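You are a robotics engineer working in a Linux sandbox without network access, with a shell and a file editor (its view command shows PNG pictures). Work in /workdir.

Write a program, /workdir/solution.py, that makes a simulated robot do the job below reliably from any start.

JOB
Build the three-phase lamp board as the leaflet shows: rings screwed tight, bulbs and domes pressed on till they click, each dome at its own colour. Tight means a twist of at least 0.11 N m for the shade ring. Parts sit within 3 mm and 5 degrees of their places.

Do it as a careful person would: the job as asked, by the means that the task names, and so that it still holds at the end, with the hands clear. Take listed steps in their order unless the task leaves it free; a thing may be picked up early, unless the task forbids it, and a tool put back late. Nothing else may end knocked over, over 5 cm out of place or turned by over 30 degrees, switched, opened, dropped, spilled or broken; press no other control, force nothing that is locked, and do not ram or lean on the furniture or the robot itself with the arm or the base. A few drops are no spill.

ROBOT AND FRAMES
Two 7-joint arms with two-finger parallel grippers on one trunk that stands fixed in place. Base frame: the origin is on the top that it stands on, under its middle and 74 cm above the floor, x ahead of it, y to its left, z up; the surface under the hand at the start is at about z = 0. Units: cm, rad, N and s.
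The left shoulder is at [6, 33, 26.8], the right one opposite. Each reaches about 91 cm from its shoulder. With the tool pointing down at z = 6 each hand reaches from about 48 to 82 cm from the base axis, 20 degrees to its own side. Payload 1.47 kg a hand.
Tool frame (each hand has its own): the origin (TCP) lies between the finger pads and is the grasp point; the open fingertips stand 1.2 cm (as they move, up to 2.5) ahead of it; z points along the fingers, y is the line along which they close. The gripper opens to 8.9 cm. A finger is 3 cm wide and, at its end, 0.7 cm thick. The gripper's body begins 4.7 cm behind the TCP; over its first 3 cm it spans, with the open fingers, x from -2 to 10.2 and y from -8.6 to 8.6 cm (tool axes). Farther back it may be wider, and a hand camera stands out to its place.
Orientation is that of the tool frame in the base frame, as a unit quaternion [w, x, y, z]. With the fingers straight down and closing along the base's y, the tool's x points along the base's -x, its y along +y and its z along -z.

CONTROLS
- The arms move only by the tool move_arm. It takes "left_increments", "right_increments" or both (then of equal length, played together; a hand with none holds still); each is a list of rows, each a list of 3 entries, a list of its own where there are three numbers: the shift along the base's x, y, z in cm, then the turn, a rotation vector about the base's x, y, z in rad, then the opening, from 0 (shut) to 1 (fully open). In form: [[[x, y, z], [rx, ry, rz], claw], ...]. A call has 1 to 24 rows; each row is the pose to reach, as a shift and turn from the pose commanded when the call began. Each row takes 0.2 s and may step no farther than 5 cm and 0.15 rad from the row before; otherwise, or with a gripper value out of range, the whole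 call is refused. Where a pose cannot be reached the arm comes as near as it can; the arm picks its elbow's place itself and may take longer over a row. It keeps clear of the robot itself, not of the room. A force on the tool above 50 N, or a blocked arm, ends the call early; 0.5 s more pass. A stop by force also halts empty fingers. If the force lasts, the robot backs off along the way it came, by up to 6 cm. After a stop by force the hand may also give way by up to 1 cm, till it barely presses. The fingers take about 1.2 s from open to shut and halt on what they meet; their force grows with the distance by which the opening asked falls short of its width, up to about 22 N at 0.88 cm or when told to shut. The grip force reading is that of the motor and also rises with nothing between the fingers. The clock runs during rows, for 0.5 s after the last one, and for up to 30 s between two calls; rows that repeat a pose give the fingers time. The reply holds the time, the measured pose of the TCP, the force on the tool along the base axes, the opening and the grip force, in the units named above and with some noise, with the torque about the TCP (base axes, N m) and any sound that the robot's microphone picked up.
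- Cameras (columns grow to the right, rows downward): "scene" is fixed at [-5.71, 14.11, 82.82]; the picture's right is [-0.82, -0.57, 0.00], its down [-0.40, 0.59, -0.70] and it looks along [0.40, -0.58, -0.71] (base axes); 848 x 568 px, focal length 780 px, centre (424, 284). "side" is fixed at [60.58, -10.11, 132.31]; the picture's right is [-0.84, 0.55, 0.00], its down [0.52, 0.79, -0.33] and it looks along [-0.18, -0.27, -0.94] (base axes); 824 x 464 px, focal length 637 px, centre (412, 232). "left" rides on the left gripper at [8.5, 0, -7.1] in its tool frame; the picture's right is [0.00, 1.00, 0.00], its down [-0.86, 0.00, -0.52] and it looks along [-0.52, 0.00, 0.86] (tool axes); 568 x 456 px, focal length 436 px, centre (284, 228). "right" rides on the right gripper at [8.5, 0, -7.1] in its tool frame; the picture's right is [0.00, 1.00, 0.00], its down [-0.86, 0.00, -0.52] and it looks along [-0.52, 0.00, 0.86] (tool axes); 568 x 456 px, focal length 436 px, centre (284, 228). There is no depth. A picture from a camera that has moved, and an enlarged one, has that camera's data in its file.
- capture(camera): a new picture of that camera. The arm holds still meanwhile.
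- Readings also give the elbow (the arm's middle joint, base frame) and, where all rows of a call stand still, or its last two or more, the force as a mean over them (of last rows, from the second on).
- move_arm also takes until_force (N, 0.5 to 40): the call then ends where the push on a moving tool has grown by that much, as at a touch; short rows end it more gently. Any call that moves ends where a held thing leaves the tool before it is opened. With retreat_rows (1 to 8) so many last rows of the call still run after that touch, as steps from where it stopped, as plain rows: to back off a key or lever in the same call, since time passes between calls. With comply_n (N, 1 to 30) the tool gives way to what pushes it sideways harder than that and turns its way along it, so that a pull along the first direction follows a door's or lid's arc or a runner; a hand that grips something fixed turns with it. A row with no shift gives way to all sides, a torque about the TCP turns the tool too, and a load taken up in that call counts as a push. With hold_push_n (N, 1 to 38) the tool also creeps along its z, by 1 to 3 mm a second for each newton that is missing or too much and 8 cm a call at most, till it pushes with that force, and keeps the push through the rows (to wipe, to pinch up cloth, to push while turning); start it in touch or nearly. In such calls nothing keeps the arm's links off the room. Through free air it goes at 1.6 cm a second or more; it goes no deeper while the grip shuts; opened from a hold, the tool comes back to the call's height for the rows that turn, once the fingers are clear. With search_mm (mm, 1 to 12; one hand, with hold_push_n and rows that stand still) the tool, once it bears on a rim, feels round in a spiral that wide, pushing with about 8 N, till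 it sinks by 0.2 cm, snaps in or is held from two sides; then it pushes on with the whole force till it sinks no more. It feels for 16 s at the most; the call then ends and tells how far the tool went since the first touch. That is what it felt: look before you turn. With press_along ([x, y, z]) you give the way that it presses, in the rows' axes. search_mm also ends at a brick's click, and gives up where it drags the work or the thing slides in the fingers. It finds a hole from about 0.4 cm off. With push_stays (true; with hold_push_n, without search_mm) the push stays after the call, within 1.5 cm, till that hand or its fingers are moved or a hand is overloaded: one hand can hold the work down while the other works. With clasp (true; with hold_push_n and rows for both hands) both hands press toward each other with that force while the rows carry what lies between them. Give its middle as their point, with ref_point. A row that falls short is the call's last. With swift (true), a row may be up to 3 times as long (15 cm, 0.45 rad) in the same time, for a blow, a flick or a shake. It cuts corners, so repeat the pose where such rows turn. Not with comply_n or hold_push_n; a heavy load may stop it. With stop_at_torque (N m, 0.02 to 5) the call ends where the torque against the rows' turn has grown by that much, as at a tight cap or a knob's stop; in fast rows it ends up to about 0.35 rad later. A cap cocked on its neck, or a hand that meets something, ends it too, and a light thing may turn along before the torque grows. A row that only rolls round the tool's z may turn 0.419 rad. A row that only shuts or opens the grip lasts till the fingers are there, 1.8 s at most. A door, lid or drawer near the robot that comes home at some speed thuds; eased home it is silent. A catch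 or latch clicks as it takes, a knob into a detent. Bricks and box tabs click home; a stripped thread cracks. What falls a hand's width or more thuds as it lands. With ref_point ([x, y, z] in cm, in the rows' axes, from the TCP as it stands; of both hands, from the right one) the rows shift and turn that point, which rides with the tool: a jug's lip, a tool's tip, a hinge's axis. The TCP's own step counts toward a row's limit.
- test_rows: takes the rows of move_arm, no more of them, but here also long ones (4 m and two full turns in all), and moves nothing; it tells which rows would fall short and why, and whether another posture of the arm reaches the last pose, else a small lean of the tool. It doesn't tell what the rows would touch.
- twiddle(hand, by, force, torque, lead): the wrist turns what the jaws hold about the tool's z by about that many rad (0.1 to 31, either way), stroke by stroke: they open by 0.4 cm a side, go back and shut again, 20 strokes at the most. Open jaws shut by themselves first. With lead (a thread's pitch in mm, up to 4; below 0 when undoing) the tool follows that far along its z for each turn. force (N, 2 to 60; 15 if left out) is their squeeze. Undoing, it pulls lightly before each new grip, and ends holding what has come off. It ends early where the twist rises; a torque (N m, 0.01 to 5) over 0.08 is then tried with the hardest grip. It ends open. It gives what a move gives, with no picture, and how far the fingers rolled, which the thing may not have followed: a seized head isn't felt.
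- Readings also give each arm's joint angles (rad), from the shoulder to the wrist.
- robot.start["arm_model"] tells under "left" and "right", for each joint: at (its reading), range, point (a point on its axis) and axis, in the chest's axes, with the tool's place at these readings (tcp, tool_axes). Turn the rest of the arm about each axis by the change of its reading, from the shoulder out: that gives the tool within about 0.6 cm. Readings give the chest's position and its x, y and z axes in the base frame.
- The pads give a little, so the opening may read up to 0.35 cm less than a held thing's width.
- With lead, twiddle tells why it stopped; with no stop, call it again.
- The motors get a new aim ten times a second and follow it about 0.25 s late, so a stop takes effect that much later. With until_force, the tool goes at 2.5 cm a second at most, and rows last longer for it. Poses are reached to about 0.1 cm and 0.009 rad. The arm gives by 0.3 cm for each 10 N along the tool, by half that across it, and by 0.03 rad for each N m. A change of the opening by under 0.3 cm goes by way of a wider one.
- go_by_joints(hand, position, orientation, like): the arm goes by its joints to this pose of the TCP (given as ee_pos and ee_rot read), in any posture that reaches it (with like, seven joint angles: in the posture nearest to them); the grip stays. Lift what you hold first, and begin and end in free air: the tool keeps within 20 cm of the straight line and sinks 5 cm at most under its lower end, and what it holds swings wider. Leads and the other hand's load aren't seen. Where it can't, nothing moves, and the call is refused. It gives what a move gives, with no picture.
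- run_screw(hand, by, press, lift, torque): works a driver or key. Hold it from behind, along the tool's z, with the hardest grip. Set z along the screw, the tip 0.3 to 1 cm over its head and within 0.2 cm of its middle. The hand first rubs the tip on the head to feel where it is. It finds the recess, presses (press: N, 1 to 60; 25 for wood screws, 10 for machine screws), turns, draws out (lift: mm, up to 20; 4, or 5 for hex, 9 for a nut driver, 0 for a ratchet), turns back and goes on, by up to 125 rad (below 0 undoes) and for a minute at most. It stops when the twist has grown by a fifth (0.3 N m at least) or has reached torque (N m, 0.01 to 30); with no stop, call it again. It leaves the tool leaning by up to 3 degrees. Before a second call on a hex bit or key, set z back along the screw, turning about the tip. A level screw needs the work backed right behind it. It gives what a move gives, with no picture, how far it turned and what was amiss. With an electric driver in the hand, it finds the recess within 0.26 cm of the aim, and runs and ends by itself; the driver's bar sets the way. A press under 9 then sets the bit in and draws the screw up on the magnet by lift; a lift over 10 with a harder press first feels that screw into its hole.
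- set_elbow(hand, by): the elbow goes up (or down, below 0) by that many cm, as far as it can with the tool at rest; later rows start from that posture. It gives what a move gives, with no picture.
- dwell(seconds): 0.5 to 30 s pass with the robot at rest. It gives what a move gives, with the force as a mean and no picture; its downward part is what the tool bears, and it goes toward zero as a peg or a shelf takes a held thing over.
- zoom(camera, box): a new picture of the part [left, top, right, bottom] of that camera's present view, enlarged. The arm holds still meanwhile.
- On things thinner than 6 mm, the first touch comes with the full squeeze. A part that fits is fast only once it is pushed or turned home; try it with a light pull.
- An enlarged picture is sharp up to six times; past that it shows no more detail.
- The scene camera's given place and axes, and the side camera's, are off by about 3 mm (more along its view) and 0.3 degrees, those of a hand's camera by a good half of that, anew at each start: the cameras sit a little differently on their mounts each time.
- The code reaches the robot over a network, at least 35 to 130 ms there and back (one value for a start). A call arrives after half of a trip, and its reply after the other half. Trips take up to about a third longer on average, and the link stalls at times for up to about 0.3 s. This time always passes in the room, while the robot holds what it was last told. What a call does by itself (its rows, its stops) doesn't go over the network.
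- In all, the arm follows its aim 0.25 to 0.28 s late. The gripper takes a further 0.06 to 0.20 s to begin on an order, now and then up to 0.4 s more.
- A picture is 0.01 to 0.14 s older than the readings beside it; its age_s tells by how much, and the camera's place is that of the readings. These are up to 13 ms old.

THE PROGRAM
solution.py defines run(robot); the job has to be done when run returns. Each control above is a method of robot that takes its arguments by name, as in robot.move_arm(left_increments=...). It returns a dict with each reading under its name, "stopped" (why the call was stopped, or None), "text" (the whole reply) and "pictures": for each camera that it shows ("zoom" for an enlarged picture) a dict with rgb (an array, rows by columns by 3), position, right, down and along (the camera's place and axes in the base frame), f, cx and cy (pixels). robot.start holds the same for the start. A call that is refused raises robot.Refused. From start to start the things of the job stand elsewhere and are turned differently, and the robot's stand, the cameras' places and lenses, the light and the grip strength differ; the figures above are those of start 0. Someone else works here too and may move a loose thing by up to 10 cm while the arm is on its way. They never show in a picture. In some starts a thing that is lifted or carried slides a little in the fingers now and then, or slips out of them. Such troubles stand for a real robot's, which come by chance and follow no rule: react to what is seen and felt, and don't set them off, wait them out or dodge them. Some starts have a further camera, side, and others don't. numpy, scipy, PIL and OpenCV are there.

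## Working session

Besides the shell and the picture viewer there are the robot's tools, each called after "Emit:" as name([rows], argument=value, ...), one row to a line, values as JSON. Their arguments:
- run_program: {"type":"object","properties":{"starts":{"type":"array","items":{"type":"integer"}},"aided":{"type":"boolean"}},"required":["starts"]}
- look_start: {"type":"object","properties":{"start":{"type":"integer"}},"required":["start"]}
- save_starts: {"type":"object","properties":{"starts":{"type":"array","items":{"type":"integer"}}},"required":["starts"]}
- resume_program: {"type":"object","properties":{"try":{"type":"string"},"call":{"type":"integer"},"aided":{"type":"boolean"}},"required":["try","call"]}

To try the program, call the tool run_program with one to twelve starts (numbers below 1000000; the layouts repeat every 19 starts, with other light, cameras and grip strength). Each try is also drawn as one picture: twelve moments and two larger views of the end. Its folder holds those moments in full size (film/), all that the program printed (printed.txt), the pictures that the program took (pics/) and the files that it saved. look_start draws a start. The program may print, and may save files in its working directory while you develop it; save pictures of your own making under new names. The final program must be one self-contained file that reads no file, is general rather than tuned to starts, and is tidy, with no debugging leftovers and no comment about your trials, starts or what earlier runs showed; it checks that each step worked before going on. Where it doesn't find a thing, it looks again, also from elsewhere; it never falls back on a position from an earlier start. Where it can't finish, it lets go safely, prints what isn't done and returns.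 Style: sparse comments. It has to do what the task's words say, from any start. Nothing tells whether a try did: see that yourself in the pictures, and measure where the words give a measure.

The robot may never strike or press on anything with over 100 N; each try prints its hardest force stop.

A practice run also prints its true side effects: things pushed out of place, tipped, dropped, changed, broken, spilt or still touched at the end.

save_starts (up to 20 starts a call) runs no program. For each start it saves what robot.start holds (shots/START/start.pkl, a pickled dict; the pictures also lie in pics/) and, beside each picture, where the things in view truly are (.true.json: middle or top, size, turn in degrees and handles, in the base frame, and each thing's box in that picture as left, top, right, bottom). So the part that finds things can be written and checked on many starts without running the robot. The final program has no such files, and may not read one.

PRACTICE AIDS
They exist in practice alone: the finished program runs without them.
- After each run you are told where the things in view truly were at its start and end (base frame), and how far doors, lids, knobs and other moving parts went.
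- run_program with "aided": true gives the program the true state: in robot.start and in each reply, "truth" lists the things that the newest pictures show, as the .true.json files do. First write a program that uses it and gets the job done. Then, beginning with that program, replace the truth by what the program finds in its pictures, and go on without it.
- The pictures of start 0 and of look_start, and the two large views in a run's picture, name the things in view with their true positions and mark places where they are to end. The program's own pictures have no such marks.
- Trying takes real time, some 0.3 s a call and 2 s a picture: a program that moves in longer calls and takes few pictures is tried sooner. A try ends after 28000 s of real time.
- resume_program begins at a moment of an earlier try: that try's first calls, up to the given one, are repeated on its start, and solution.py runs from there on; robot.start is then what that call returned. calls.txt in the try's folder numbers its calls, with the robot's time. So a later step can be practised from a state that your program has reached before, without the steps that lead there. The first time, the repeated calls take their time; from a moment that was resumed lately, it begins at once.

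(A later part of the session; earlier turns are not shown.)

Emit:
run_program(starts=[210,211,212,213,214,215,216,217,218,219,220,221])

```text
start 210: the program ran to its end; ended at 961 s after 689 calls; force stops 0; side effects: none; picture: runs/041_start210/film.png
truly, at the start (base frame, cm): lamp board middle [30.1, -17.3, 3.5], turned -92.0 degrees; front plate middle [15.4, -16.6, 1.4], turned -102.0 degrees; guard bow middle [29.1, -34.7, 6.6], turned -1.0 degrees; shade ring middle [17.5, 0.8, 0.6], turned 20.0 degrees; push-in bulb middle [38.6, -12.2, 2.3], turned 81.0 degrees; red lamp dome middle [41.4, 16.5, 2.9], turned -79.0 degrees; shade ring middle [31.8, 6.5, 0.6], turned -27.0 degrees; push-in bulb middle [45.6, -16.0, 2.3], turned 150.0 degrees; yellow lamp dome middle [44.0, 10.5, 2.9], turned 69.0 degrees; shade ring middle [39.7, -1.2, 0.6], turned 74.0 degrees; push-in bulb middle [43.6, -25.8, 2.3], turned -126.0 degrees; blue lamp dome middle [16.2, 11.9, 2.9], turned 15.0 degrees; lamp board leaflet middle [58.4, -14.5, 13.3], turned -90.0 degrees; guard stand middle [29.1, -34.7, 1.8], turned -1.0 degrees; bulb block middle [41.5, -14.5, 0.7], turned -90.0 degrees; fan regulator middle [40.0, 29.3, 2.0], turned -90.0 degrees
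truly, at the end (base frame, cm): lamp board middle [30.1, -16.8, 3.5], turned -92.0 degrees; front plate middle [30.1, -16.8, 4.2], turned -92.0 degrees; guard bow middle [30.3, -16.8, 7.7], turned 88.0 degrees; shade ring middle [30.1, -16.8, 5.0], turned 21.0 degrees; push-in bulb middle [30.3, -10.8, 8.0], turned 78.0 degrees; red lamp dome middle [30.3, -10.8, 8.6], turned -111.0 degrees; shade ring middle [29.9, -22.8, 5.0], turned -72.0 degrees; push-in bulb middle [30.1, -16.8, 8.0], turned 133.0 degrees; yellow lamp dome middle [30.1, -16.8, 8.6], turned 52.0 degrees; shade ring middle [30.3, -10.8, 5.0], turned 45.0 degrees; push-in bulb middle [29.9, -22.8, 8.0], turned -142.0 degrees; blue lamp dome middle [29.9, -22.8, 8.6], turned -122.0 degrees
The lamp board is built.

start 211: the program ran to its end; ended at 905 s after 628 calls; force stops 0; side effects: none; picture: runs/041_start211/film.png
truly, at the start (base frame, cm): lamp board middle [35.6, -19.0, 3.5], turned -92.0 degrees; front plate middle [19.2, -20.0, 1.4], turned -94.0 degrees; guard bow middle [38.7, -38.4, 6.6], turned -15.0 degrees; shade ring middle [10.7, -4.8, 0.6], turned -112.0 degrees; push-in bulb middle [45.3, -11.8, 2.3], turned -51.0 degrees; red lamp dome middle [29.0, -2.1, 2.9], turned -112.0 degrees; shade ring middle [26.6, -10.5, 0.6], turned -91.0 degrees; push-in bulb middle [45.2, -20.7, 2.7], turned -85.0 degrees; yellow lamp dome middle [43.5, 6.8, 2.9], turned -89.0 degrees; shade ring middle [38.5, -3.1, 0.6], turned -118.0 degrees; push-in bulb middle [50.5, -26.6, 2.3], turned 155.0 degrees; blue lamp dome middle [34.5, 6.1, 2.9], turned -28.0 degrees; guard stand middle [38.7, -38.4, 1.8], turned -15.0 degrees; lamp board leaflet middle [63.4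, -19.5, 13.3], turned -90.0 degrees; bulb block middle [45.2, -20.7, 0.7], turned -85.0 degrees; stock carton middle [10.0, -67.0, 44.0], turned -180.0 degrees
truly, at the end (base frame, cm): lamp board middle [36.3, -19.1, 3.5], turned -93.0 degrees; front plate middle [36.2, -19.1, 4.2], turned -93.0 degrees; guard bow middle [36.3, -19.1, 7.7], turned -93.0 degrees; shade ring middle [36.0, -25.0, 5.0], turned -41.0 degrees; push-in bulb middle [36.6, -13.1, 8.0], turned -55.0 degrees; red lamp dome middle [36.6, -13.1, 8.6], turned -131.0 degrees; shade ring middle [36.6, -13.1, 5.0], turned -105.0 degrees; push-in bulb middle [36.3, -19.1, 8.0], turned -89.0 degrees; yellow lamp dome middle [36.3, -19.1, 8.6], turned -108.0 degrees; shade ring middle [36.3, -19.1, 5.0], turned -89.0 degrees; push-in bulb middle [36.0, -25.0, 8.0], turned 137.0 degrees; blue lamp dome middle [36.0, -25.0, 8.6], turned -60.0 degrees; stock carton middle [10.0, -67.0, 44.0], turned -180.0 degrees
The lamp board is built.

start 212: the program ran to its end; ended at 944 s after 662 calls; force stops 0; side effects: none; picture: runs/041_start212/film.png
truly, at the start (base frame, cm): lamp board middle [35.1, -22.0, 3.5], turned -94.0 degrees; front plate middle [19.7, -18.5, 1.4], turned -87.0 degrees; guard bow middle [34.3, -40.5, 6.6], turned -10.0 degrees; shade ring middle [12.5, -7.6, 0.6], turned -9.0 degrees; push-in bulb middle [50.7, -12.7, 2.3], turned -117.0 degrees; red lamp dome middle [40.2, 8.7, 2.9], turned 128.0 degrees; shade ring middle [28.1, -1.8, 0.6], turned 53.0 degrees; push-in bulb middle [50.5, -18.1, 2.3], turned -95.0 degrees; yellow lamp dome middle [55.0, 8.1, 2.9], turned -153.0 degrees; shade ring middle [46.1, 1.2, 0.6], turned -117.0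 degrees; push-in bulb middle [43.2, -22.2, 2.3], turned 180.0 degrees; blue lamp dome middle [22.3, 5.2, 2.9], turned -99.0 degrees; guard stand middle [34.3, -40.5, 1.8], turned -10.0 degrees; lamp board leaflet middle [63.4, -19.5, 13.3], turned -90.0 degrees; fuse holder middle [35.5, 17.0, 0.9], turned -87.0 degrees; fan regulator middle [45.0, 24.3, 2.0], turned -90.0 degrees
truly, at the end (base frame, cm): lamp board middle [34.8, -22.6, 3.5], turned -90.0 degrees; front plate middle [34.9, -22.6, 4.2], turned -89.0 degrees; guard bow middle [34.8, -22.6, 7.7], turned -90.0 degrees; shade ring middle [34.9, -28.6, 5.0], turned 10.0 degrees; push-in bulb middle [34.9, -28.6, 8.0], turned -132.0 degrees; red lamp dome middle [34.8, -16.6, 8.6], turned 112.0 degrees; shade ring middle [34.8, -16.6, 5.0], turned 40.0 degrees; push-in bulb middle [34.8, -22.6, 8.0], turned -120.0 degrees; yellow lamp dome middle [34.8, -22.6, 8.6], turned 177.0 degrees; shade ring middle [34.8, -22.6, 5.0], turned -144.0 degrees; push-in bulb middle [34.8, -16.6, 8.0], turned -179.0 degrees; blue lamp dome middle [34.9, -28.6, 8.6], turned -143.0 degrees; 6 A stock carton lid middle [10.0, -66.3, 47.2], turned to -0.0 degrees (shut 0.0, open 170.0); stock carton middle [10.0, -67.0, 44.0], turned -180.0 degrees
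truly, parts that move: 6 A stock carton lid turns from 0 (shut) to 170 (open) degrees: -0 at the start, -0 to -0 on the way, -0 at the end
The lamp board is built.

start 213: the program ran to its end; ended at 870 s after 597 calls; force stops 0; side effects: none; picture: runs/041_start213/film.png
truly, at the start (base frame, cm): lamp board middle [35.9, -29.0, 3.5], turned -82.0 degrees; front plate middle [19.2, -29.7, 1.4], turned -91.0 degrees; guard bow middle [24.0, -48.3, 6.6], turned -13.0 degrees; shade ring middle [14.9, -12.0, 0.6], turned 102.0 degrees; push-in bulb middle [50.9, -23.2, 2.3], turned -18.0 degrees; red lamp dome middle [34.7, -3.3, 2.9], turned 178.0 degrees; shade ring middle [38.9, -11.2, 0.6], turned -113.0 degrees; push-in bulb middle [50.6, -31.6, 2.3], turned 140.0 degrees; yellow lamp dome middle [48.7, -4.2, 2.9], turned 128.0 degrees; shade ring middle [46.8, -13.1, 0.6], turned -156.0 degrees; push-in bulb middle [45.6, -46.8, 2.3], turned 62.0 degrees; blue lamp dome middle [27.6, -8.8, 2.9], turned 159.0 degrees; fuse holder middle [35.5, 7.0, 0.9], turned -87.0 degrees; fan regulator middle [45.0, 14.3, 2.0], turned -90.0 degrees; guard stand middle [24.0, -48.3, 1.8], turned -13.0 degrees; clip-in socket middle [35.5, 14.3, 0.8], turned -93.0 degrees
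truly, at the end (base frame, cm): lamp board middle [36.3, -28.8, 3.5], turned -81.0 degrees; front plate middle [36.3, -28.8, 4.2], turned -81.0 degrees; guard bow middle [36.3, -28.8, 7.7], turned -81.0 degrees; shade ring middle [37.2, -34.7, 5.0], turned 23.0 degrees; push-in bulb middle [35.4, -22.9, 8.0], turned 21.0 degrees; red lamp dome middle [35.4, -22.9, 8.6], turned 157.0 degrees; shade ring middle [35.4, -22.9, 5.0], turned -145.0 degrees; push-in bulb middle [36.3, -28.8, 8.0], turned 178.0 degrees; yellow lamp dome middle [36.3, -28.8, 8.6], turned 47.0 degrees; shade ring middle [36.3, -28.8, 5.0], turned 177.0 degrees; push-in bulb middle [37.2, -34.7, 8.0], turned 84.0 degrees; blue lamp dome middle [37.2, -34.7, 8.6], turned 123.0 degrees
truly, parts that move: 6 A stock carton lid turns from 0 (shut) to 170 (open) degrees: -0 at the start, -0 to -0 on the way, -0 at the end
The lamp board is built.

start 214: the program ran to its end; ended at 877 s after 613 calls; force stops 0; side effects: none; picture: runs/041_start214/film.png
truly, at the start (base frame, cm): lamp board middle [34.4, -16.3, 3.5], turned -93.0 degrees; front plate middle [21.1, -12.5, 1.4], turned -87.0 degrees; guard bow middle [33.6, -36.6, 6.6], turned 1.0 degrees; shade ring middle [22.8, 5.6, 0.6], turned -119.0 degrees; push-in bulb middle [46.2, -4.8, 2.3], turned 34.0 degrees; red lamp dome middle [43.1, 12.7, 2.9], turned 86.0 degrees; shade ring middle [33.7, 1.1, 0.6], turned -11.0 degrees; push-in bulb middle [45.1, -19.0, 2.7], turned -97.0 degrees; yellow lamp dome middle [53.1, 17.3, 2.9], turned -92.0 degrees; shade ring middle [47.0, 2.2, 0.6], turned 135.0 degrees; push-in bulb middle [44.5, -24.5, 2.7], turned -97.0 degrees; blue lamp dome middle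 [31.6, 11.9, 2.9], turned -77.0 degrees; fuse holder middle [35.5, 22.0, 0.9], turned -87.0 degrees; fan regulator middle [45.0, 29.3, 2.0], turned -90.0 degrees; clip-in socket middle [35.5, 29.3, 0.8], turned -93.0 degrees; neon indicator middle [26.0, 22.0, 1.1], turned -94.0 degrees
truly, at the end (base frame, cm): lamp board middle [34.7, -16.7, 3.5], turned -94.0 degrees; front plate middle [34.7, -16.8, 4.2], turned -95.0 degrees; guard bow middle [34.6, -16.7, 7.7], turned 86.0 degrees; shade ring middle [34.2, -22.7, 5.0], turned -151.0 degrees; push-in bulb middle [35.1, -10.7, 8.0], turned 43.0 degrees; red lamp dome middle [35.1, -10.7, 8.6], turned 52.0 degrees; shade ring middle [35.1, -10.7, 5.0], turned -27.0 degrees; push-in bulb middle [34.7, -16.7, 8.0], turned -102.0 degrees; yellow lamp dome middle [34.7, -16.7, 8.6], turned -142.0 degrees; shade ring middle [34.7, -16.7, 5.0], turned 105.0 degrees; push-in bulb middle [34.2, -22.7, 8.0], turned -100.0 degrees; blue lamp dome middle [34.2, -22.7, 8.6], turned -94.0 degrees; 6 A stock carton lid middle [10.0, -61.3, 47.2], turned to -0.0 degrees (shut 0.0, open 170.0); stock carton middle [10.0, -62.0, 44.0], turned -180.0 degrees
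truly, parts that move: 6 A stock carton lid turns from 0 (shut) to 170 (open) degrees: -0 at the start, -0 to -0 on the way, -0 at the end
The lamp board is built.

start 215: the program ran to its end; ended at 926 s after 646 calls; force stops 0; side effects: none; picture: runs/041_start215/film.png
truly, at the start (base frame, cm): lamp board middle [32.3, -16.8, 3.5], turned -91.0 degrees; front plate middle [15.9, -14.1, 1.4], turned -107.0 degrees; guard bow middle [34.8, -36.5, 6.6], turned 3.0 degrees; shade ring middle [12.8, 6.0, 0.6], turned -120.0 degrees; push-in bulb middle [44.1, -6.8, 2.3], turned -32.0 degrees; red lamp dome middle [23.0, 10.1, 2.9], turned -92.0 degrees; shade ring middle [31.8, 5.2, 0.6], turned 38.0 degrees; push-in bulb middle [44.9, -13.6, 2.3], turned 150.0 degrees; yellow lamp dome middle [33.9, 12.1, 2.9], turned -4.0 degrees; shade ring middle [43.5, 2.8, 0.6], turned -68.0 degrees; push-in bulb middle [41.1, -18.3, 2.7], turned -89.0 degrees; blue lamp dome middle [8.0, 15.3, 2.9], turned -104.0 degrees; fuse holder middle [30.5, 22.0, 0.9], turned -87.0 degrees; lamp board leaflet middle [58.4, -13.6, 13.3], turned -91.0 degrees; guard stand middle [34.8, -36.5, 1.8], turned 3.0 degrees; fan regulator middle [40.0, 29.3, 2.0], turned -90.0 degrees
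truly, at the end (base frame, cm): lamp board middle [32.6, -17.8, 3.5], turned -91.0 degrees; front plate middle [32.7, -17.8, 4.2], turned -91.0 degrees; guard bow middle [32.5, -17.7, 7.7], turned 89.0 degrees; shade ring middle [32.6, -23.8, 5.0], turned -134.0 degrees; push-in bulb middle [32.6, -23.8, 8.0], turned -48.0 degrees; red lamp dome middle [32.7, -11.8, 8.6], turned -92.0 degrees; shade ring middle [32.7, -11.8, 5.0], turned 2.0 degrees; push-in bulb middle [32.6, -17.8, 8.0], turned 134.0 degrees; yellow lamp dome middle [32.6, -17.8, 8.6], turned -36.0 degrees; shade ring middle [32.6, -17.8, 5.0], turned -96.0 degrees; push-in bulb middle [32.7, -11.8, 8.0], turned -90.0 degrees; blue lamp dome middle [32.6, -23.8, 8.6], turned 60.0 degrees
The lamp board is built.

start 216: the program ran to its end; ended at 1005 s after 697 calls; force stops 0; side effects: none; picture: runs/041_start216/film.png
truly, at the start (base frame, cm): lamp board middle [35.4, -19.2, 3.5], turned -89.0 degrees; front plate middle [24.5, -18.1, 1.4], turned -88.0 degrees; guard bow middle [37.0, -40.6, 6.6], turned 8.0 degrees; shade ring middle [16.3, -9.3, 0.6], turned 131.0 degrees; push-in bulb middle [44.8, -9.3, 2.3], turned -34.0 degrees; red lamp dome middle [33.3, 11.3, 2.9], turned 39.0 degrees; shade ring middle [21.1, 2.0, 0.6], turned -9.0 degrees; push-in bulb middle [43.5, -14.6, 2.3], turned 173.0 degrees; yellow lamp dome middle [47.2, -1.8, 2.9], turned -38.0 degrees; shade ring middle [34.0, 3.8, 0.6], turned -122.0 degrees; push-in bulb middle [44.3, -32.4, 2.3], turned 1.0 degrees; blue lamp dome middle [9.7, -1.3, 2.9], turned -100.0 degrees; guard stand middle [37.0, -40.5, 1.8], turned 8.0 degrees; fuse holder middle [35.5, 17.0, 0.9], turned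 -87.0 degrees; neon indicator middle [26.0, 17.0, 1.1], turned -94.0 degrees; fan regulator middle [45.0, 24.3, 2.0], turned -90.0 degrees
truly, at the end (base frame, cm): lamp board middle [35.4, -19.7, 3.5], turned -89.0 degrees; front plate middle [35.4, -19.7, 4.2], turned -89.0 degrees; guard bow middle [35.2, -19.7, 7.7], turned 91.0 degrees; shade ring middle [35.4, -19.7, 5.0], turned 135.0 degrees; push-in bulb middle [35.4, -19.7, 8.0], turned -48.0 degrees; red lamp dome middle [35.3, -13.7, 8.6], turned 12.0 degrees; shade ring middle [35.5, -25.7, 5.0], turned -35.0 degrees; push-in bulb middle [35.3, -13.7, 8.0], turned 173.0 degrees; yellow lamp dome middle [35.4, -19.7, 8.6], turned -58.0 degrees; shade ring middle [35.3, -13.7, 5.0], turned -146.0 degrees; push-in bulb middle [35.5, -25.7, 8.0], turned 112.0 degrees; blue lamp dome middle [35.5, -25.7, 8.6], turned -27.0 degrees; 6 A stock carton lid middle [10.0, -66.3, 47.2], turned to -0.0 degrees (shut 0.0, open 170.0); stock carton middle [10.0, -67.0, 44.0], turned -180.0 degrees
truly, parts that move: 6 A stock carton lid turns from 0 (shut) to 170 (open) degrees: -0 at the start, -0 to -0 on the way, -0 at the end
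Trouble: stopped in row 6 (right hand): the held thing left the tool; the commanded pose is now the measured one
Trouble: the fingers did not close on the dome
The lamp board is built.

start 217: the program ran to its end; ended at 904 s after 623 calls; force stops 0; side effects: none; picture: runs/041_start217/film.png
truly, at the start (base frame, cm): lamp board middle [34.6, -21.2, 3.5], turned -93.0 degrees; front plate middle [20.7, -18.5, 1.4], turned -82.0 degrees; guard bow middle [32.7, -38.6, 6.6], turned -3.0 degrees; shade ring middle [23.1, 1.8, 0.6], turned -177.0 degrees; push-in bulb middle [51.0, -16.7, 2.3], turned 12.0 degrees; red lamp dome middle [35.0, 9.8, 2.9], turned 34.0 degrees; shade ring middle [37.6, -2.5, 0.6], turned 170.0 degrees; push-in bulb middle [43.1, -21.2, 2.3], turned -68.0 degrees; yellow lamp dome middle [45.0, 9.7, 2.9], turned 37.0 degrees; shade ring middle [47.7, -0.9, 0.6], turned 2.0 degrees; push-in bulb middle [46.6, -28.8, 2.3], turned -32.0 degrees; blue lamp dome middle [13.1, 5.6, 2.9], turned -107.0 degrees; guard stand middle [32.7, -38.6, 1.8], turned -3.0 degrees; lamp board leaflet middle [63.4, -19.5, 13.3], turned -90.0 degrees; fuse holder middle [35.5, 17.0, 0.9], turned -87.0 degrees; neon indicator middle [26.0, 17.0, 1.1], turned -94.0 degrees
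truly, at the end (base frame, cm): lamp board middle [35.5, -21.5, 3.5], turned -92.0 degrees; front plate middle [35.4, -21.4, 4.2], turned -92.0 degrees; guard bow middle [35.5, -21.4, 7.7], turned -92.0 degrees; shade ring middle [35.3, -27.5, 5.0], turned -148.0 degrees; push-in bulb middle [35.3, -27.5, 8.0], turned -18.0 degrees; red lamp dome middle [35.7, -15.5, 8.6], turned 2.0 degrees; shade ring middle [35.7, -15.5, 5.0], turned 155.0 degrees; push-in bulb middle [35.7, -15.5, 8.0], turned -71.0 degrees; yellow lamp dome middle [35.5, -21.5, 8.6], turned 95.0 degrees; shade ring middle [35.5, -21.5, 5.0], turned -30.0 degrees; push-in bulb middle [35.5, -21.5, 8.0], turned -19.0 degrees; blue lamp dome middle [35.3, -27.5, 8.6], turned -154.0 degrees; 6 A stock carton lid middle [10.0, -66.3, 47.2], turned to -0.0 degrees (shut 0.0, open 170.0); stock carton middle [10.0, -67.0, 44.0], turned -180.0 degrees
truly, parts that move: 6 A stock carton lid turns from 0 (shut) to 170 (open) degrees: -0 at the start, -0 to -0 on the way, -0 at the end
The lamp board is built.

start 218: the program ran to its end; ended at 841 s after 593 calls; force stops 0; side effects: none; picture: runs/041_start218/film.png
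truly, at the start (base frame, cm): lamp board middle [34.6, -23.3, 3.5], turned -88.0 degrees; front plate middle [20.7, -28.7, 1.4], turned -75.0 degrees; guard bow middle [38.7, -45.0, 6.6], turned 0.0 degrees; shade ring middle [24.0, -7.9, 0.6], turned -96.0 degrees; push-in bulb middle [43.2, -18.4, 2.3], turned -98.0 degrees; red lamp dome middle [35.1, -1.3, 2.9], turned 83.0 degrees; shade ring middle [34.6, -7.1, 0.6], turned -95.0 degrees; push-in bulb middle [44.5, -23.1, 2.3], turned -153.0 degrees; yellow lamp dome middle [34.2, 6.0, 2.9], turned 126.0 degrees; shade ring middle [48.7, -6.3, 0.6], turned -59.0 degrees; push-in bulb middle [41.0, -39.3, 2.3], turned -113.0 degrees; blue lamp dome middle [17.8, -9.1, 2.9], turned 63.0 degrees; guard stand middle [38.7, -45.0, 1.8], turned 0.0 degrees; fuse holder middle [35.5, 12.0, 0.9], turned -87.0 degrees; fan regulator middle [45.0, 19.3, 2.0], turned -90.0 degrees; neon indicator middle [26.0, 12.0, 1.1], turned -94.0 degrees
truly, at the end (base frame, cm): lamp board middle [34.8, -23.3, 3.5], turned -87.0 degrees; front plate middle [34.7, -23.3, 4.2], turned -88.0 degrees; guard bow middle [34.9, -23.3, 7.7], turned -87.0 degrees; shade ring middle [34.8, -23.3, 5.0], turned -150.0 degrees; push-in bulb middle [34.5, -17.3, 8.0], turned -95.0 degrees; red lamp dome middle [34.5, -17.3, 8.6], turned 59.0 degrees; shade ring middle [34.5, -17.3, 5.0], turned -119.0 degrees; push-in bulb middle [34.8, -23.3, 8.0], turned -151.0 degrees; yellow lamp dome middle [34.8, -23.3, 8.6], turned 98.0 degrees; shade ring middle [35.0, -29.3, 5.0], turned -100.0 degrees; push-in bulb middle [35.0, -29.3, 8.0], turned -126.0 degrees; blue lamp dome middle [35.0, -29.3, 8.6], turned 20.0 degrees; stock carton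 middle [10.0, -72.0, 44.0], turned -180.0 degrees
The lamp board is built.

start 219: the program ran to its end; ended at 857 s after 610 calls; force stops 0; side effects: none; picture: runs/041_start219/film.png
truly, at the start (base frame, cm): lamp board middle [35.7, -18.7, 3.5], turned -98.0 degrees; front plate middle [23.7, -18.8, 1.4], turned -94.0 degrees; guard bow middle [25.9, -38.1, 6.6], turned -16.0 degrees; shade ring middle [22.2, 0.9, 0.6], turned -81.0 degrees; push-in bulb middle [49.5, -11.3, 2.3], turned -74.0 degrees; red lamp dome middle [25.2, 11.3, 2.9], turned 150.0 degrees; shade ring middle [31.0, -2.9, 0.6], turned -91.0 degrees; push-in bulb middle [50.1, -19.3, 2.3], turned -7.0 degrees; yellow lamp dome middle [45.7, 8.5, 2.9], turned 55.0 degrees; shade ring middle [46.4, -3.3, 0.6], turned 148.0 degrees; push-in bulb middle [49.4, -25.4, 2.3], turned -66.0 degrees; blue lamp dome middle [29.5, 5.3, 2.9], turned 18.0 degrees; fuse holder middle [35.5, 17.0, 0.9], turned -87.0 degrees; neon indicator middle [26.0, 17.0, 1.1], turned -94.0 degrees; clip-in socket middle [35.5, 24.3, 0.8], turned -93.0 degrees; fan regulator middle [45.0, 24.3, 2.0], turned -90.0 degrees
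truly, at the end (base frame, cm): lamp board middle [36.1, -19.0, 3.5], turned -99.0 degrees; front plate middle [36.1, -19.0, 4.2], turned -99.0 degrees; guard bow middle [36.1, -18.9, 7.7], turned -99.0 degrees; shade ring middle [35.2, -24.9, 5.0], turned -132.0 degrees; push-in bulb middle [37.1, -13.0, 8.0], turned -68.0 degrees; red lamp dome middle [37.1, -13.0, 8.6], turned 111.0 degrees; shade ring middle [37.1, -13.0, 5.0], turned -126.0 degrees; push-in bulb middle [36.1, -19.0, 8.0], turned -1.0 degrees; yellow lamp dome middle [36.1, -19.0, 8.6], turned 18.0 degrees; shade ring middle [36.1, -19.0, 5.0], turned 128.0 degrees; push-in bulb middle [35.2, -24.9, 8.0], turned -82.0 degrees; blue lamp dome middle [35.2, -24.9, 8.6], turned -11.0 degrees; stock carton middle [10.0, -67.0, 44.0], turned -180.0 degrees
The lamp board is built.

start 220: the program ran to its end; ended at 941 s after 655 calls; force stops 0; side effects: none; picture: runs/041_start220/film.png
truly, at the start (base frame, cm): lamp board middle [31.4, -19.5, 3.5], turned -90.0 degrees; front plate middle [20.6, -15.5, 1.4], turned -95.0 degrees; guard bow middle [30.9, -38.1, 6.6], turned -2.0 degrees; shade ring middle [18.1, 1.6, 0.6], turned -165.0 degrees; push-in bulb middle [29.4, -4.8, 2.3], turned -156.0 degrees; red lamp dome middle [26.5, 6.1, 2.9], turned 120.0 degrees; shade ring middle [36.4, 1.4, 0.6], turned -163.0 degrees; push-in bulb middle [42.8, -17.7, 2.7], turned -92.0 degrees; yellow lamp dome middle [48.2, 11.2, 2.9], turned 82.0 degrees; shade ring middle [42.9, -2.3, 0.6], turned -10.0 degrees; push-in bulb middle [41.0, -28.8, 2.3], turned 8.0 degrees; blue lamp dome middle [9.2, -1.0, 2.9], turned 41.0 degrees; fuse holder middle [30.5, 17.0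, 0.9], turned -87.0 degrees; lamp board leaflet middle [57.2, -15.0, 13.3], turned -90.0 degrees; fan regulator middle [40.0, 24.3, 2.0], turned -90.0 degrees; neon indicator middle [21.0, 17.0, 1.1], turned -94.0 degrees
truly, at the end (base frame, cm): lamp board middle [31.7, -20.1, 3.5], turned -91.0 degrees; front plate middle [31.8, -20.1, 4.2], turned -90.0 degrees; guard bow middle [31.7, -20.1, 7.7], turned -90.0 degrees; shade ring middle [31.7, -26.1, 5.0], turned -179.0 degrees; push-in bulb middle [31.8, -14.1, 8.0], turned -156.0 degrees; red lamp dome middle [31.8, -14.1, 8.6], turned 104.0 degrees; shade ring middle [31.8, -14.1, 5.0], turned 170.0 degrees; push-in bulb middle [31.7, -20.1, 8.0], turned -107.0 degrees; yellow lamp dome middle [31.7, -20.1, 8.6], turned 52.0 degrees; shade ring middle [31.7, -20.1, 5.0], turned -36.0 degrees; push-in bulb middle [31.7, -26.1, 8.0], turned 16.0 degrees; blue lamp dome middle [31.7, -26.1, 8.6], turned 11.0 degrees; 6 A stock carton lid middle [5.0, -66.3, 47.2], turned to -0.0 degrees (shut 0.0, open 170.0); stock carton middle [5.0, -67.0, 44.0], turned -180.0 degrees
truly, parts that move: 6 A stock carton lid turns from 0 (shut) to 170 (open) degrees: -0 at the start, -0 to -0 on the way, -0 at the end
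The lamp board is built.

start 221: the program ran to its end; ended at 895 s after 624 calls; force stops 0; side effects: none; picture: runs/041_start221/film.png
truly, at the start (base frame, cm): lamp board middle [34.6, -18.4, 3.5], turned -88.0 degrees; front plate middle [20.8, -16.8, 1.4], turned -105.0 degrees; guard bow middle [35.7, -37.5, 6.6], turned -7.0 degrees; shade ring middle [22.3, 2.9, 0.6], turned 116.0 degrees; push-in bulb middle [44.7, -5.4, 2.3], turned 64.0 degrees; red lamp dome middle [47.9, 2.7, 2.9], turned 81.0 degrees; shade ring middle [30.4, -0.6, 0.6], turned 87.0 degrees; push-in bulb middle [44.1, -27.7, 2.3], turned 111.0 degrees; yellow lamp dome middle [47.4, 12.7, 2.9], turned 136.0 degrees; shade ring middle [41.2, 0.1, 0.6], turned -90.0 degrees; push-in bulb middle [48.7, -29.6, 2.3], turned -29.0 degrees; blue lamp dome middle [32.1, 7.7, 2.9], turned 55.0 degrees; fuse holder middle [35.5, 17.0, 0.9], turned -87.0 degrees; neon indicator middle [26.0, 17.0, 1.1], turned -94.0 degrees; clip-in socket middle [35.5, 24.3, 0.8], turned -93.0 degrees; fan regulator middle [45.0, 24.3, 2.0], turned -90.0 degrees
truly, at the end (base frame, cm): lamp board middle [35.1, -19.0, 3.5], turned -90.0 degrees; front plate middle [35.1, -19.0, 4.2], turned -90.0 degrees; guard bow middle [35.1, -19.0, 7.7], turned -90.0 degrees; shade ring middle [35.1, -25.0, 5.0], turned 103.0 degrees; push-in bulb middle [35.1, -13.0, 8.0], turned 48.0 degrees; red lamp dome middle [35.1, -13.0, 8.6], turned 65.0 degrees; shade ring middle [35.1, -13.0, 5.0], turned 75.0 degrees; push-in bulb middle [35.1, -19.0, 8.0], turned 126.0 degrees; yellow lamp dome middle [35.1, -19.0, 8.6], turned 106.0 degrees; shade ring middle [35.1, -19.0, 5.0],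 turned -117.0 degrees; push-in bulb middle [35.1, -25.0, 8.0], turned -15.0 degrees; blue lamp dome middle [35.1, -25.0, 8.6], turned 18.0 degrees; 6 A stock carton lid middle [10.0, -66.3, 47.2], turned to -0.0 degrees (shut 0.0, open 170.0); stock carton middle [10.0, -67.0, 44.0], turned -180.0 degrees
truly, parts that move: 6 A stock carton lid turns from 0 (shut) to 170 (open) degrees: -0 at the start, -0 to -0 on the way, -0 at the end
The lamp board is built.
```

```bash
cd /workdir && ls runs/041_start216 runs/041_start216/film && ls runs/041_start216/pics | tail -6 && cat runs/041_start216/printed.txt && tail -3 runs/041_start216/calls.txt | cut -c1-200
```

```text
runs/041_start216:
calls.txt
film
film.png
pics
printed.txt
solution.py

runs/041_start216/film:
00_0s.png
01_41s.png
02_79s.png
03_123s.png
04_174s.png
05_241s.png
06_339s.png
07_469s.png
08_644s.png
09_756s.png
10_884s.png
11_1005s.png
739_left.json
739_left.png
742_left.json
742_left.png
751_right.json
751_right.png
Trouble: stopped in row 6 (right hand): the held thing left the tool; the commanded pose is now the measured one
Trouble: the fingers did not close on the dome
The lamp board is built.
695 1002.1 s capture
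696 1003.6 s go_by_joints
697 1005.1 s go_by_joints
```

View /workdir/runs/041_start216/film.png

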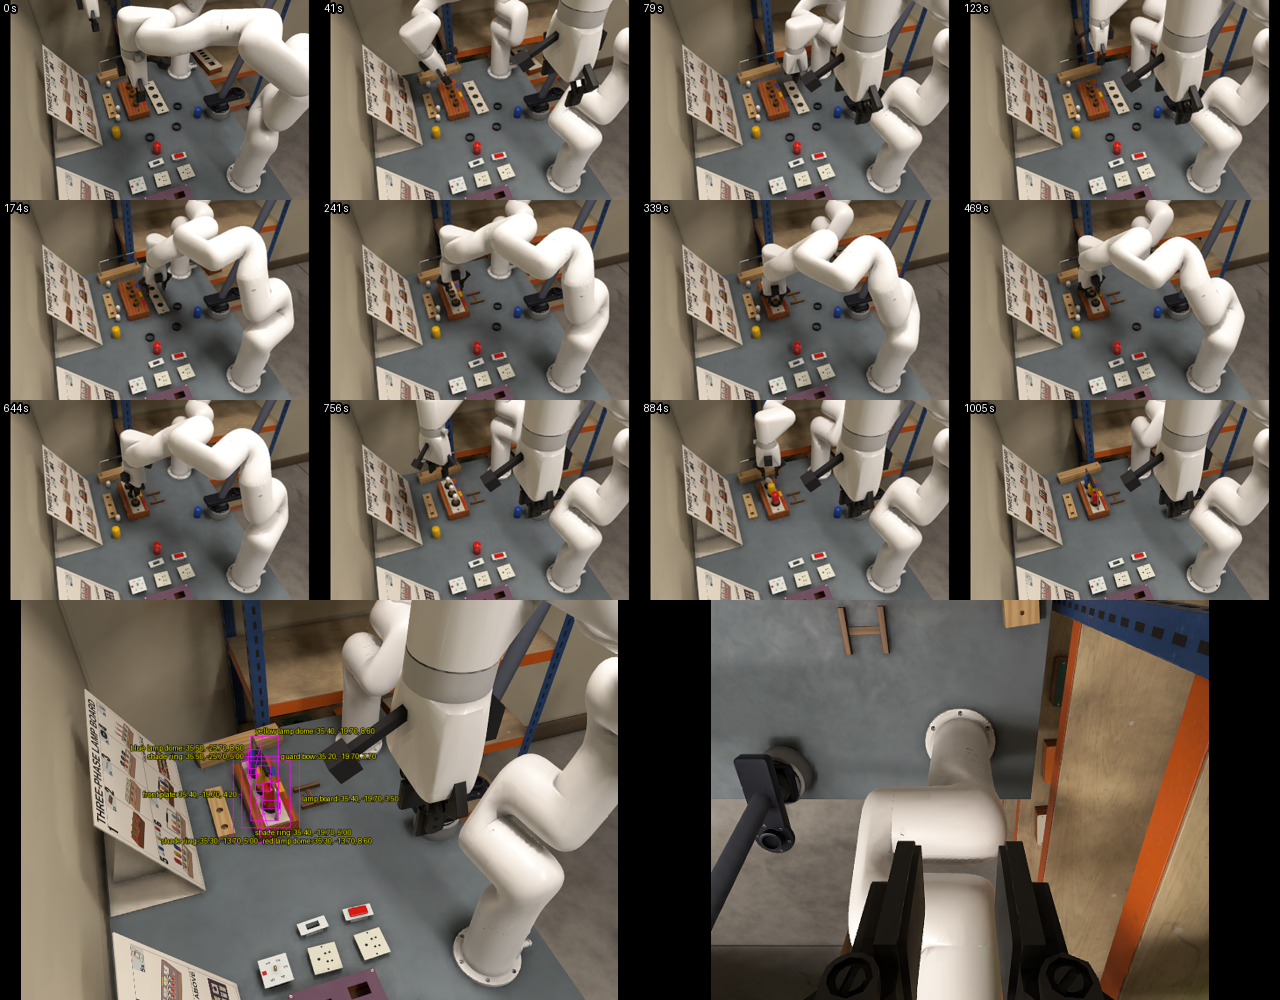

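```bash
cd /workdir && cat > t50.py <<'EOF'
import sys,glob,json,cv2,numpy as np,re
ims=[]
for d in sorted(glob.glob(f'runs/{sys.argv[1]}_start*')):
    fs=sorted(glob.glob(d+'/pics/*.png'),key=lambda f:int(f.split('/')[-1].split('_')[0]))
    im=cv2.imread(fs[-2] if len(sys.argv)>2 else fs[-1]); im=cv2.resize(im,(355,285),interpolation=cv2.INTER_AREA)
    cv2.putText(im,d.split('start')[1],(4,16),0,0.6,(0,255,255),2); ims.append(im)
while len(ims)%4: ims.append(0*ims[0])
cv2.imwrite('v/b.png',np.vstack([np.hstack(ims[k:k+4]) for k in range(0,len(ims),4)]))
EOF
python3 t50.py 041 side
```

```text
(no output)
```

View /workdir/v/b.png

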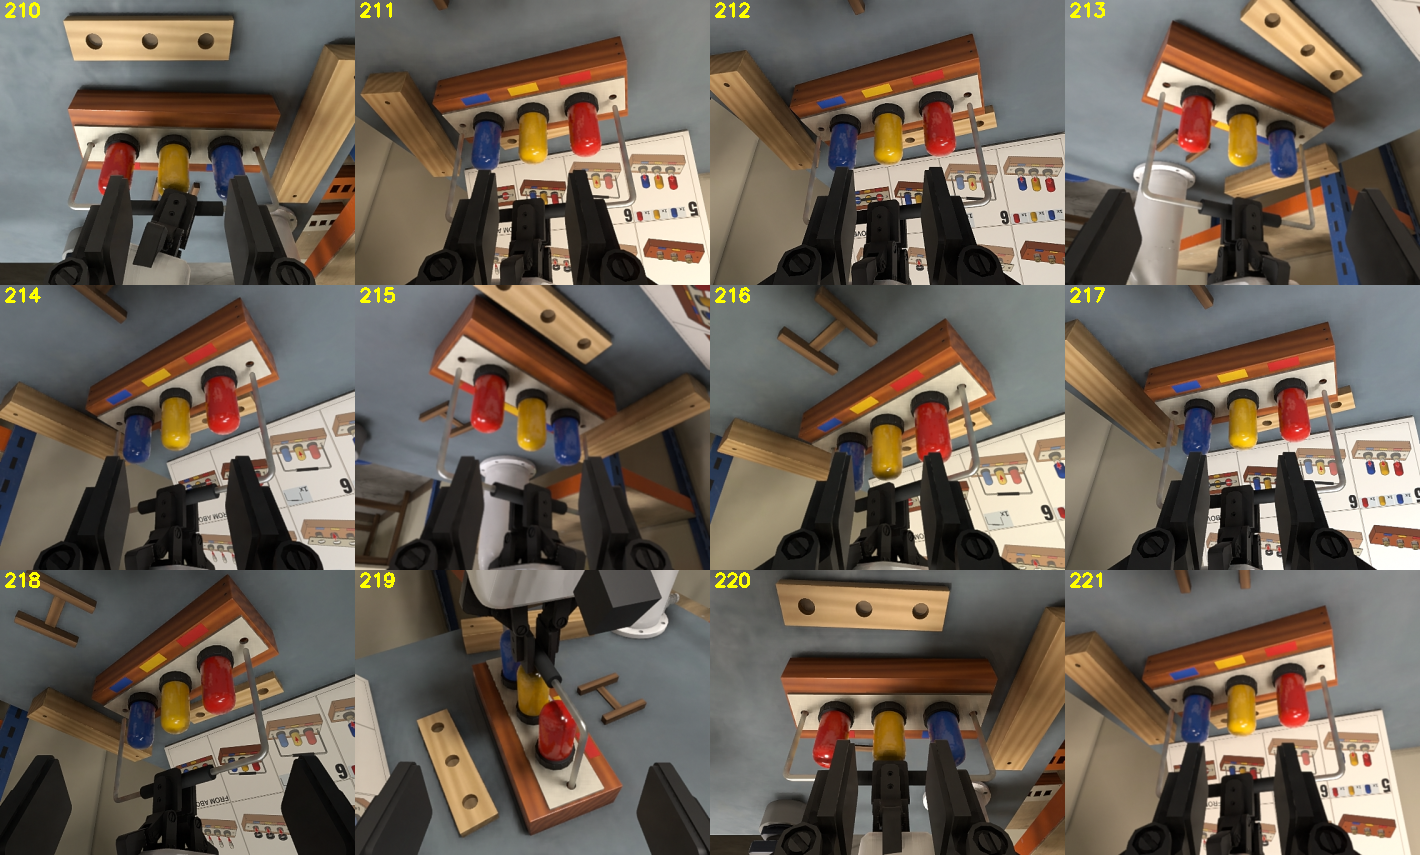

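```bash
cd /workdir && awk '$1>=545 && $1<=665{printf "%s:%s:%s ", $1,int($2),substr($4,1,4)}' runs/041_start216/calls.txt | fold -w 200; echo; ls runs/041_start216/pics/*.png | sed 's#.*/##' | sort -n | tail -32 | tr '\n' ' '
```

```text
545:815:move 546:818:move 547:820:move 548:822:go_b 549:825:go_b 550:826:dwel 551:826:capt 552:829:go_b 553:832:go_b 554:833:dwel 555:833:capt 556:835:go_b 557:836:go_b 558:837:dwel 559:837:capt 560:8
38:go_b 561:839:go_b 562:840:dwel 563:840:capt 564:845:move 565:847:go_b 566:848:go_b 567:848:test 568:849:dwel 569:850:capt 570:851:move 571:852:dwel 572:852:capt 573:853:move 574:856:move 575:857:mo
ve 576:859:move 577:861:move 578:863:go_b 579:863:test 580:864:dwel 581:865:capt 582:866:move 583:867:dwel 584:867:capt 585:871:move 586:872:move 587:873:move 588:874:move 589:877:move 590:879:move 59
1:879:move 592:880:move 593:882:move 594:883:move 595:884:dwel 596:884:capt 597:886:move 598:888:go_b 599:889:go_b 600:889:test 601:890:dwel 602:890:capt 603:892:move 604:893:dwel 605:893:capt 606:896
:move 607:897:move 608:899:move 609:900:move 610:902:go_b 611:904:go_b 612:904:test 613:905:dwel 614:906:capt 615:907:move 616:908:move 617:909:dwel 618:909:capt 619:910:move 620:913:move 621:914:move
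 622:915:move 623:916:move 624:919:move 625:920:move 626:921:move 627:922:move 628:923:move 629:924:move 630:925:dwel 631:925:capt 632:926:move 633:928:go_b 634:929:go_b 635:931:go_b 636:931:test 637:
932:dwel 638:932:capt 639:934:move 640:935:dwel 641:935:capt 642:937:move 643:938:move 644:939:move 645:941:move 646:943:go_b 647:944:go_b 648:945:go_b 649:945:test 650:946:dwel 651:947:capt 652:949:m
ove 653:950:move 654:951:dwel 655:951:capt 656:952:go_b 657:954:go_b 658:955:go_b 659:956:go_b 660:958:go_b 661:959:dwel 662:959:capt 663:961:go_b 664:962:dwel 665:962:capt 
538_left.png 553_right.png 556_right.png 565_right.png 569_right.png 584_right.png 590_right.png 594_right.png 603_right.png 607_right.png 611_right.png 616_right.png 622_right.png 625_right.png 634_right.png 637_right.png 650_right.png 656_right.png 659_right.png 668_right.png 672_right.png 685_right.png 693_right.png 696_right.png 706_right.png 710_right.png 717_left.png 720_left.png 732_right.png 739_left.png 742_left.png 751_right.png 
```

```bash
cd /workdir && python3 - <<'EOF'
import cv2,numpy as np
ims=[]
for n in ('565','569','584','590','594','603','607','611','616','622','625','634'):
    im=cv2.resize(cv2.imread(f'runs/041_start216/pics/{n}_right.png'),(300,240),interpolation=cv2.INTER_AREA); cv2.putText(im,n,(4,16),0,0.6,(0,255,255),2); ims.append(im)
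cv2.imwrite('v/b.png',np.vstack([np.hstack(ims[k:k+4]) for k in range(0,len(ims),4)]))
EOF
```

```text
(no output)
```

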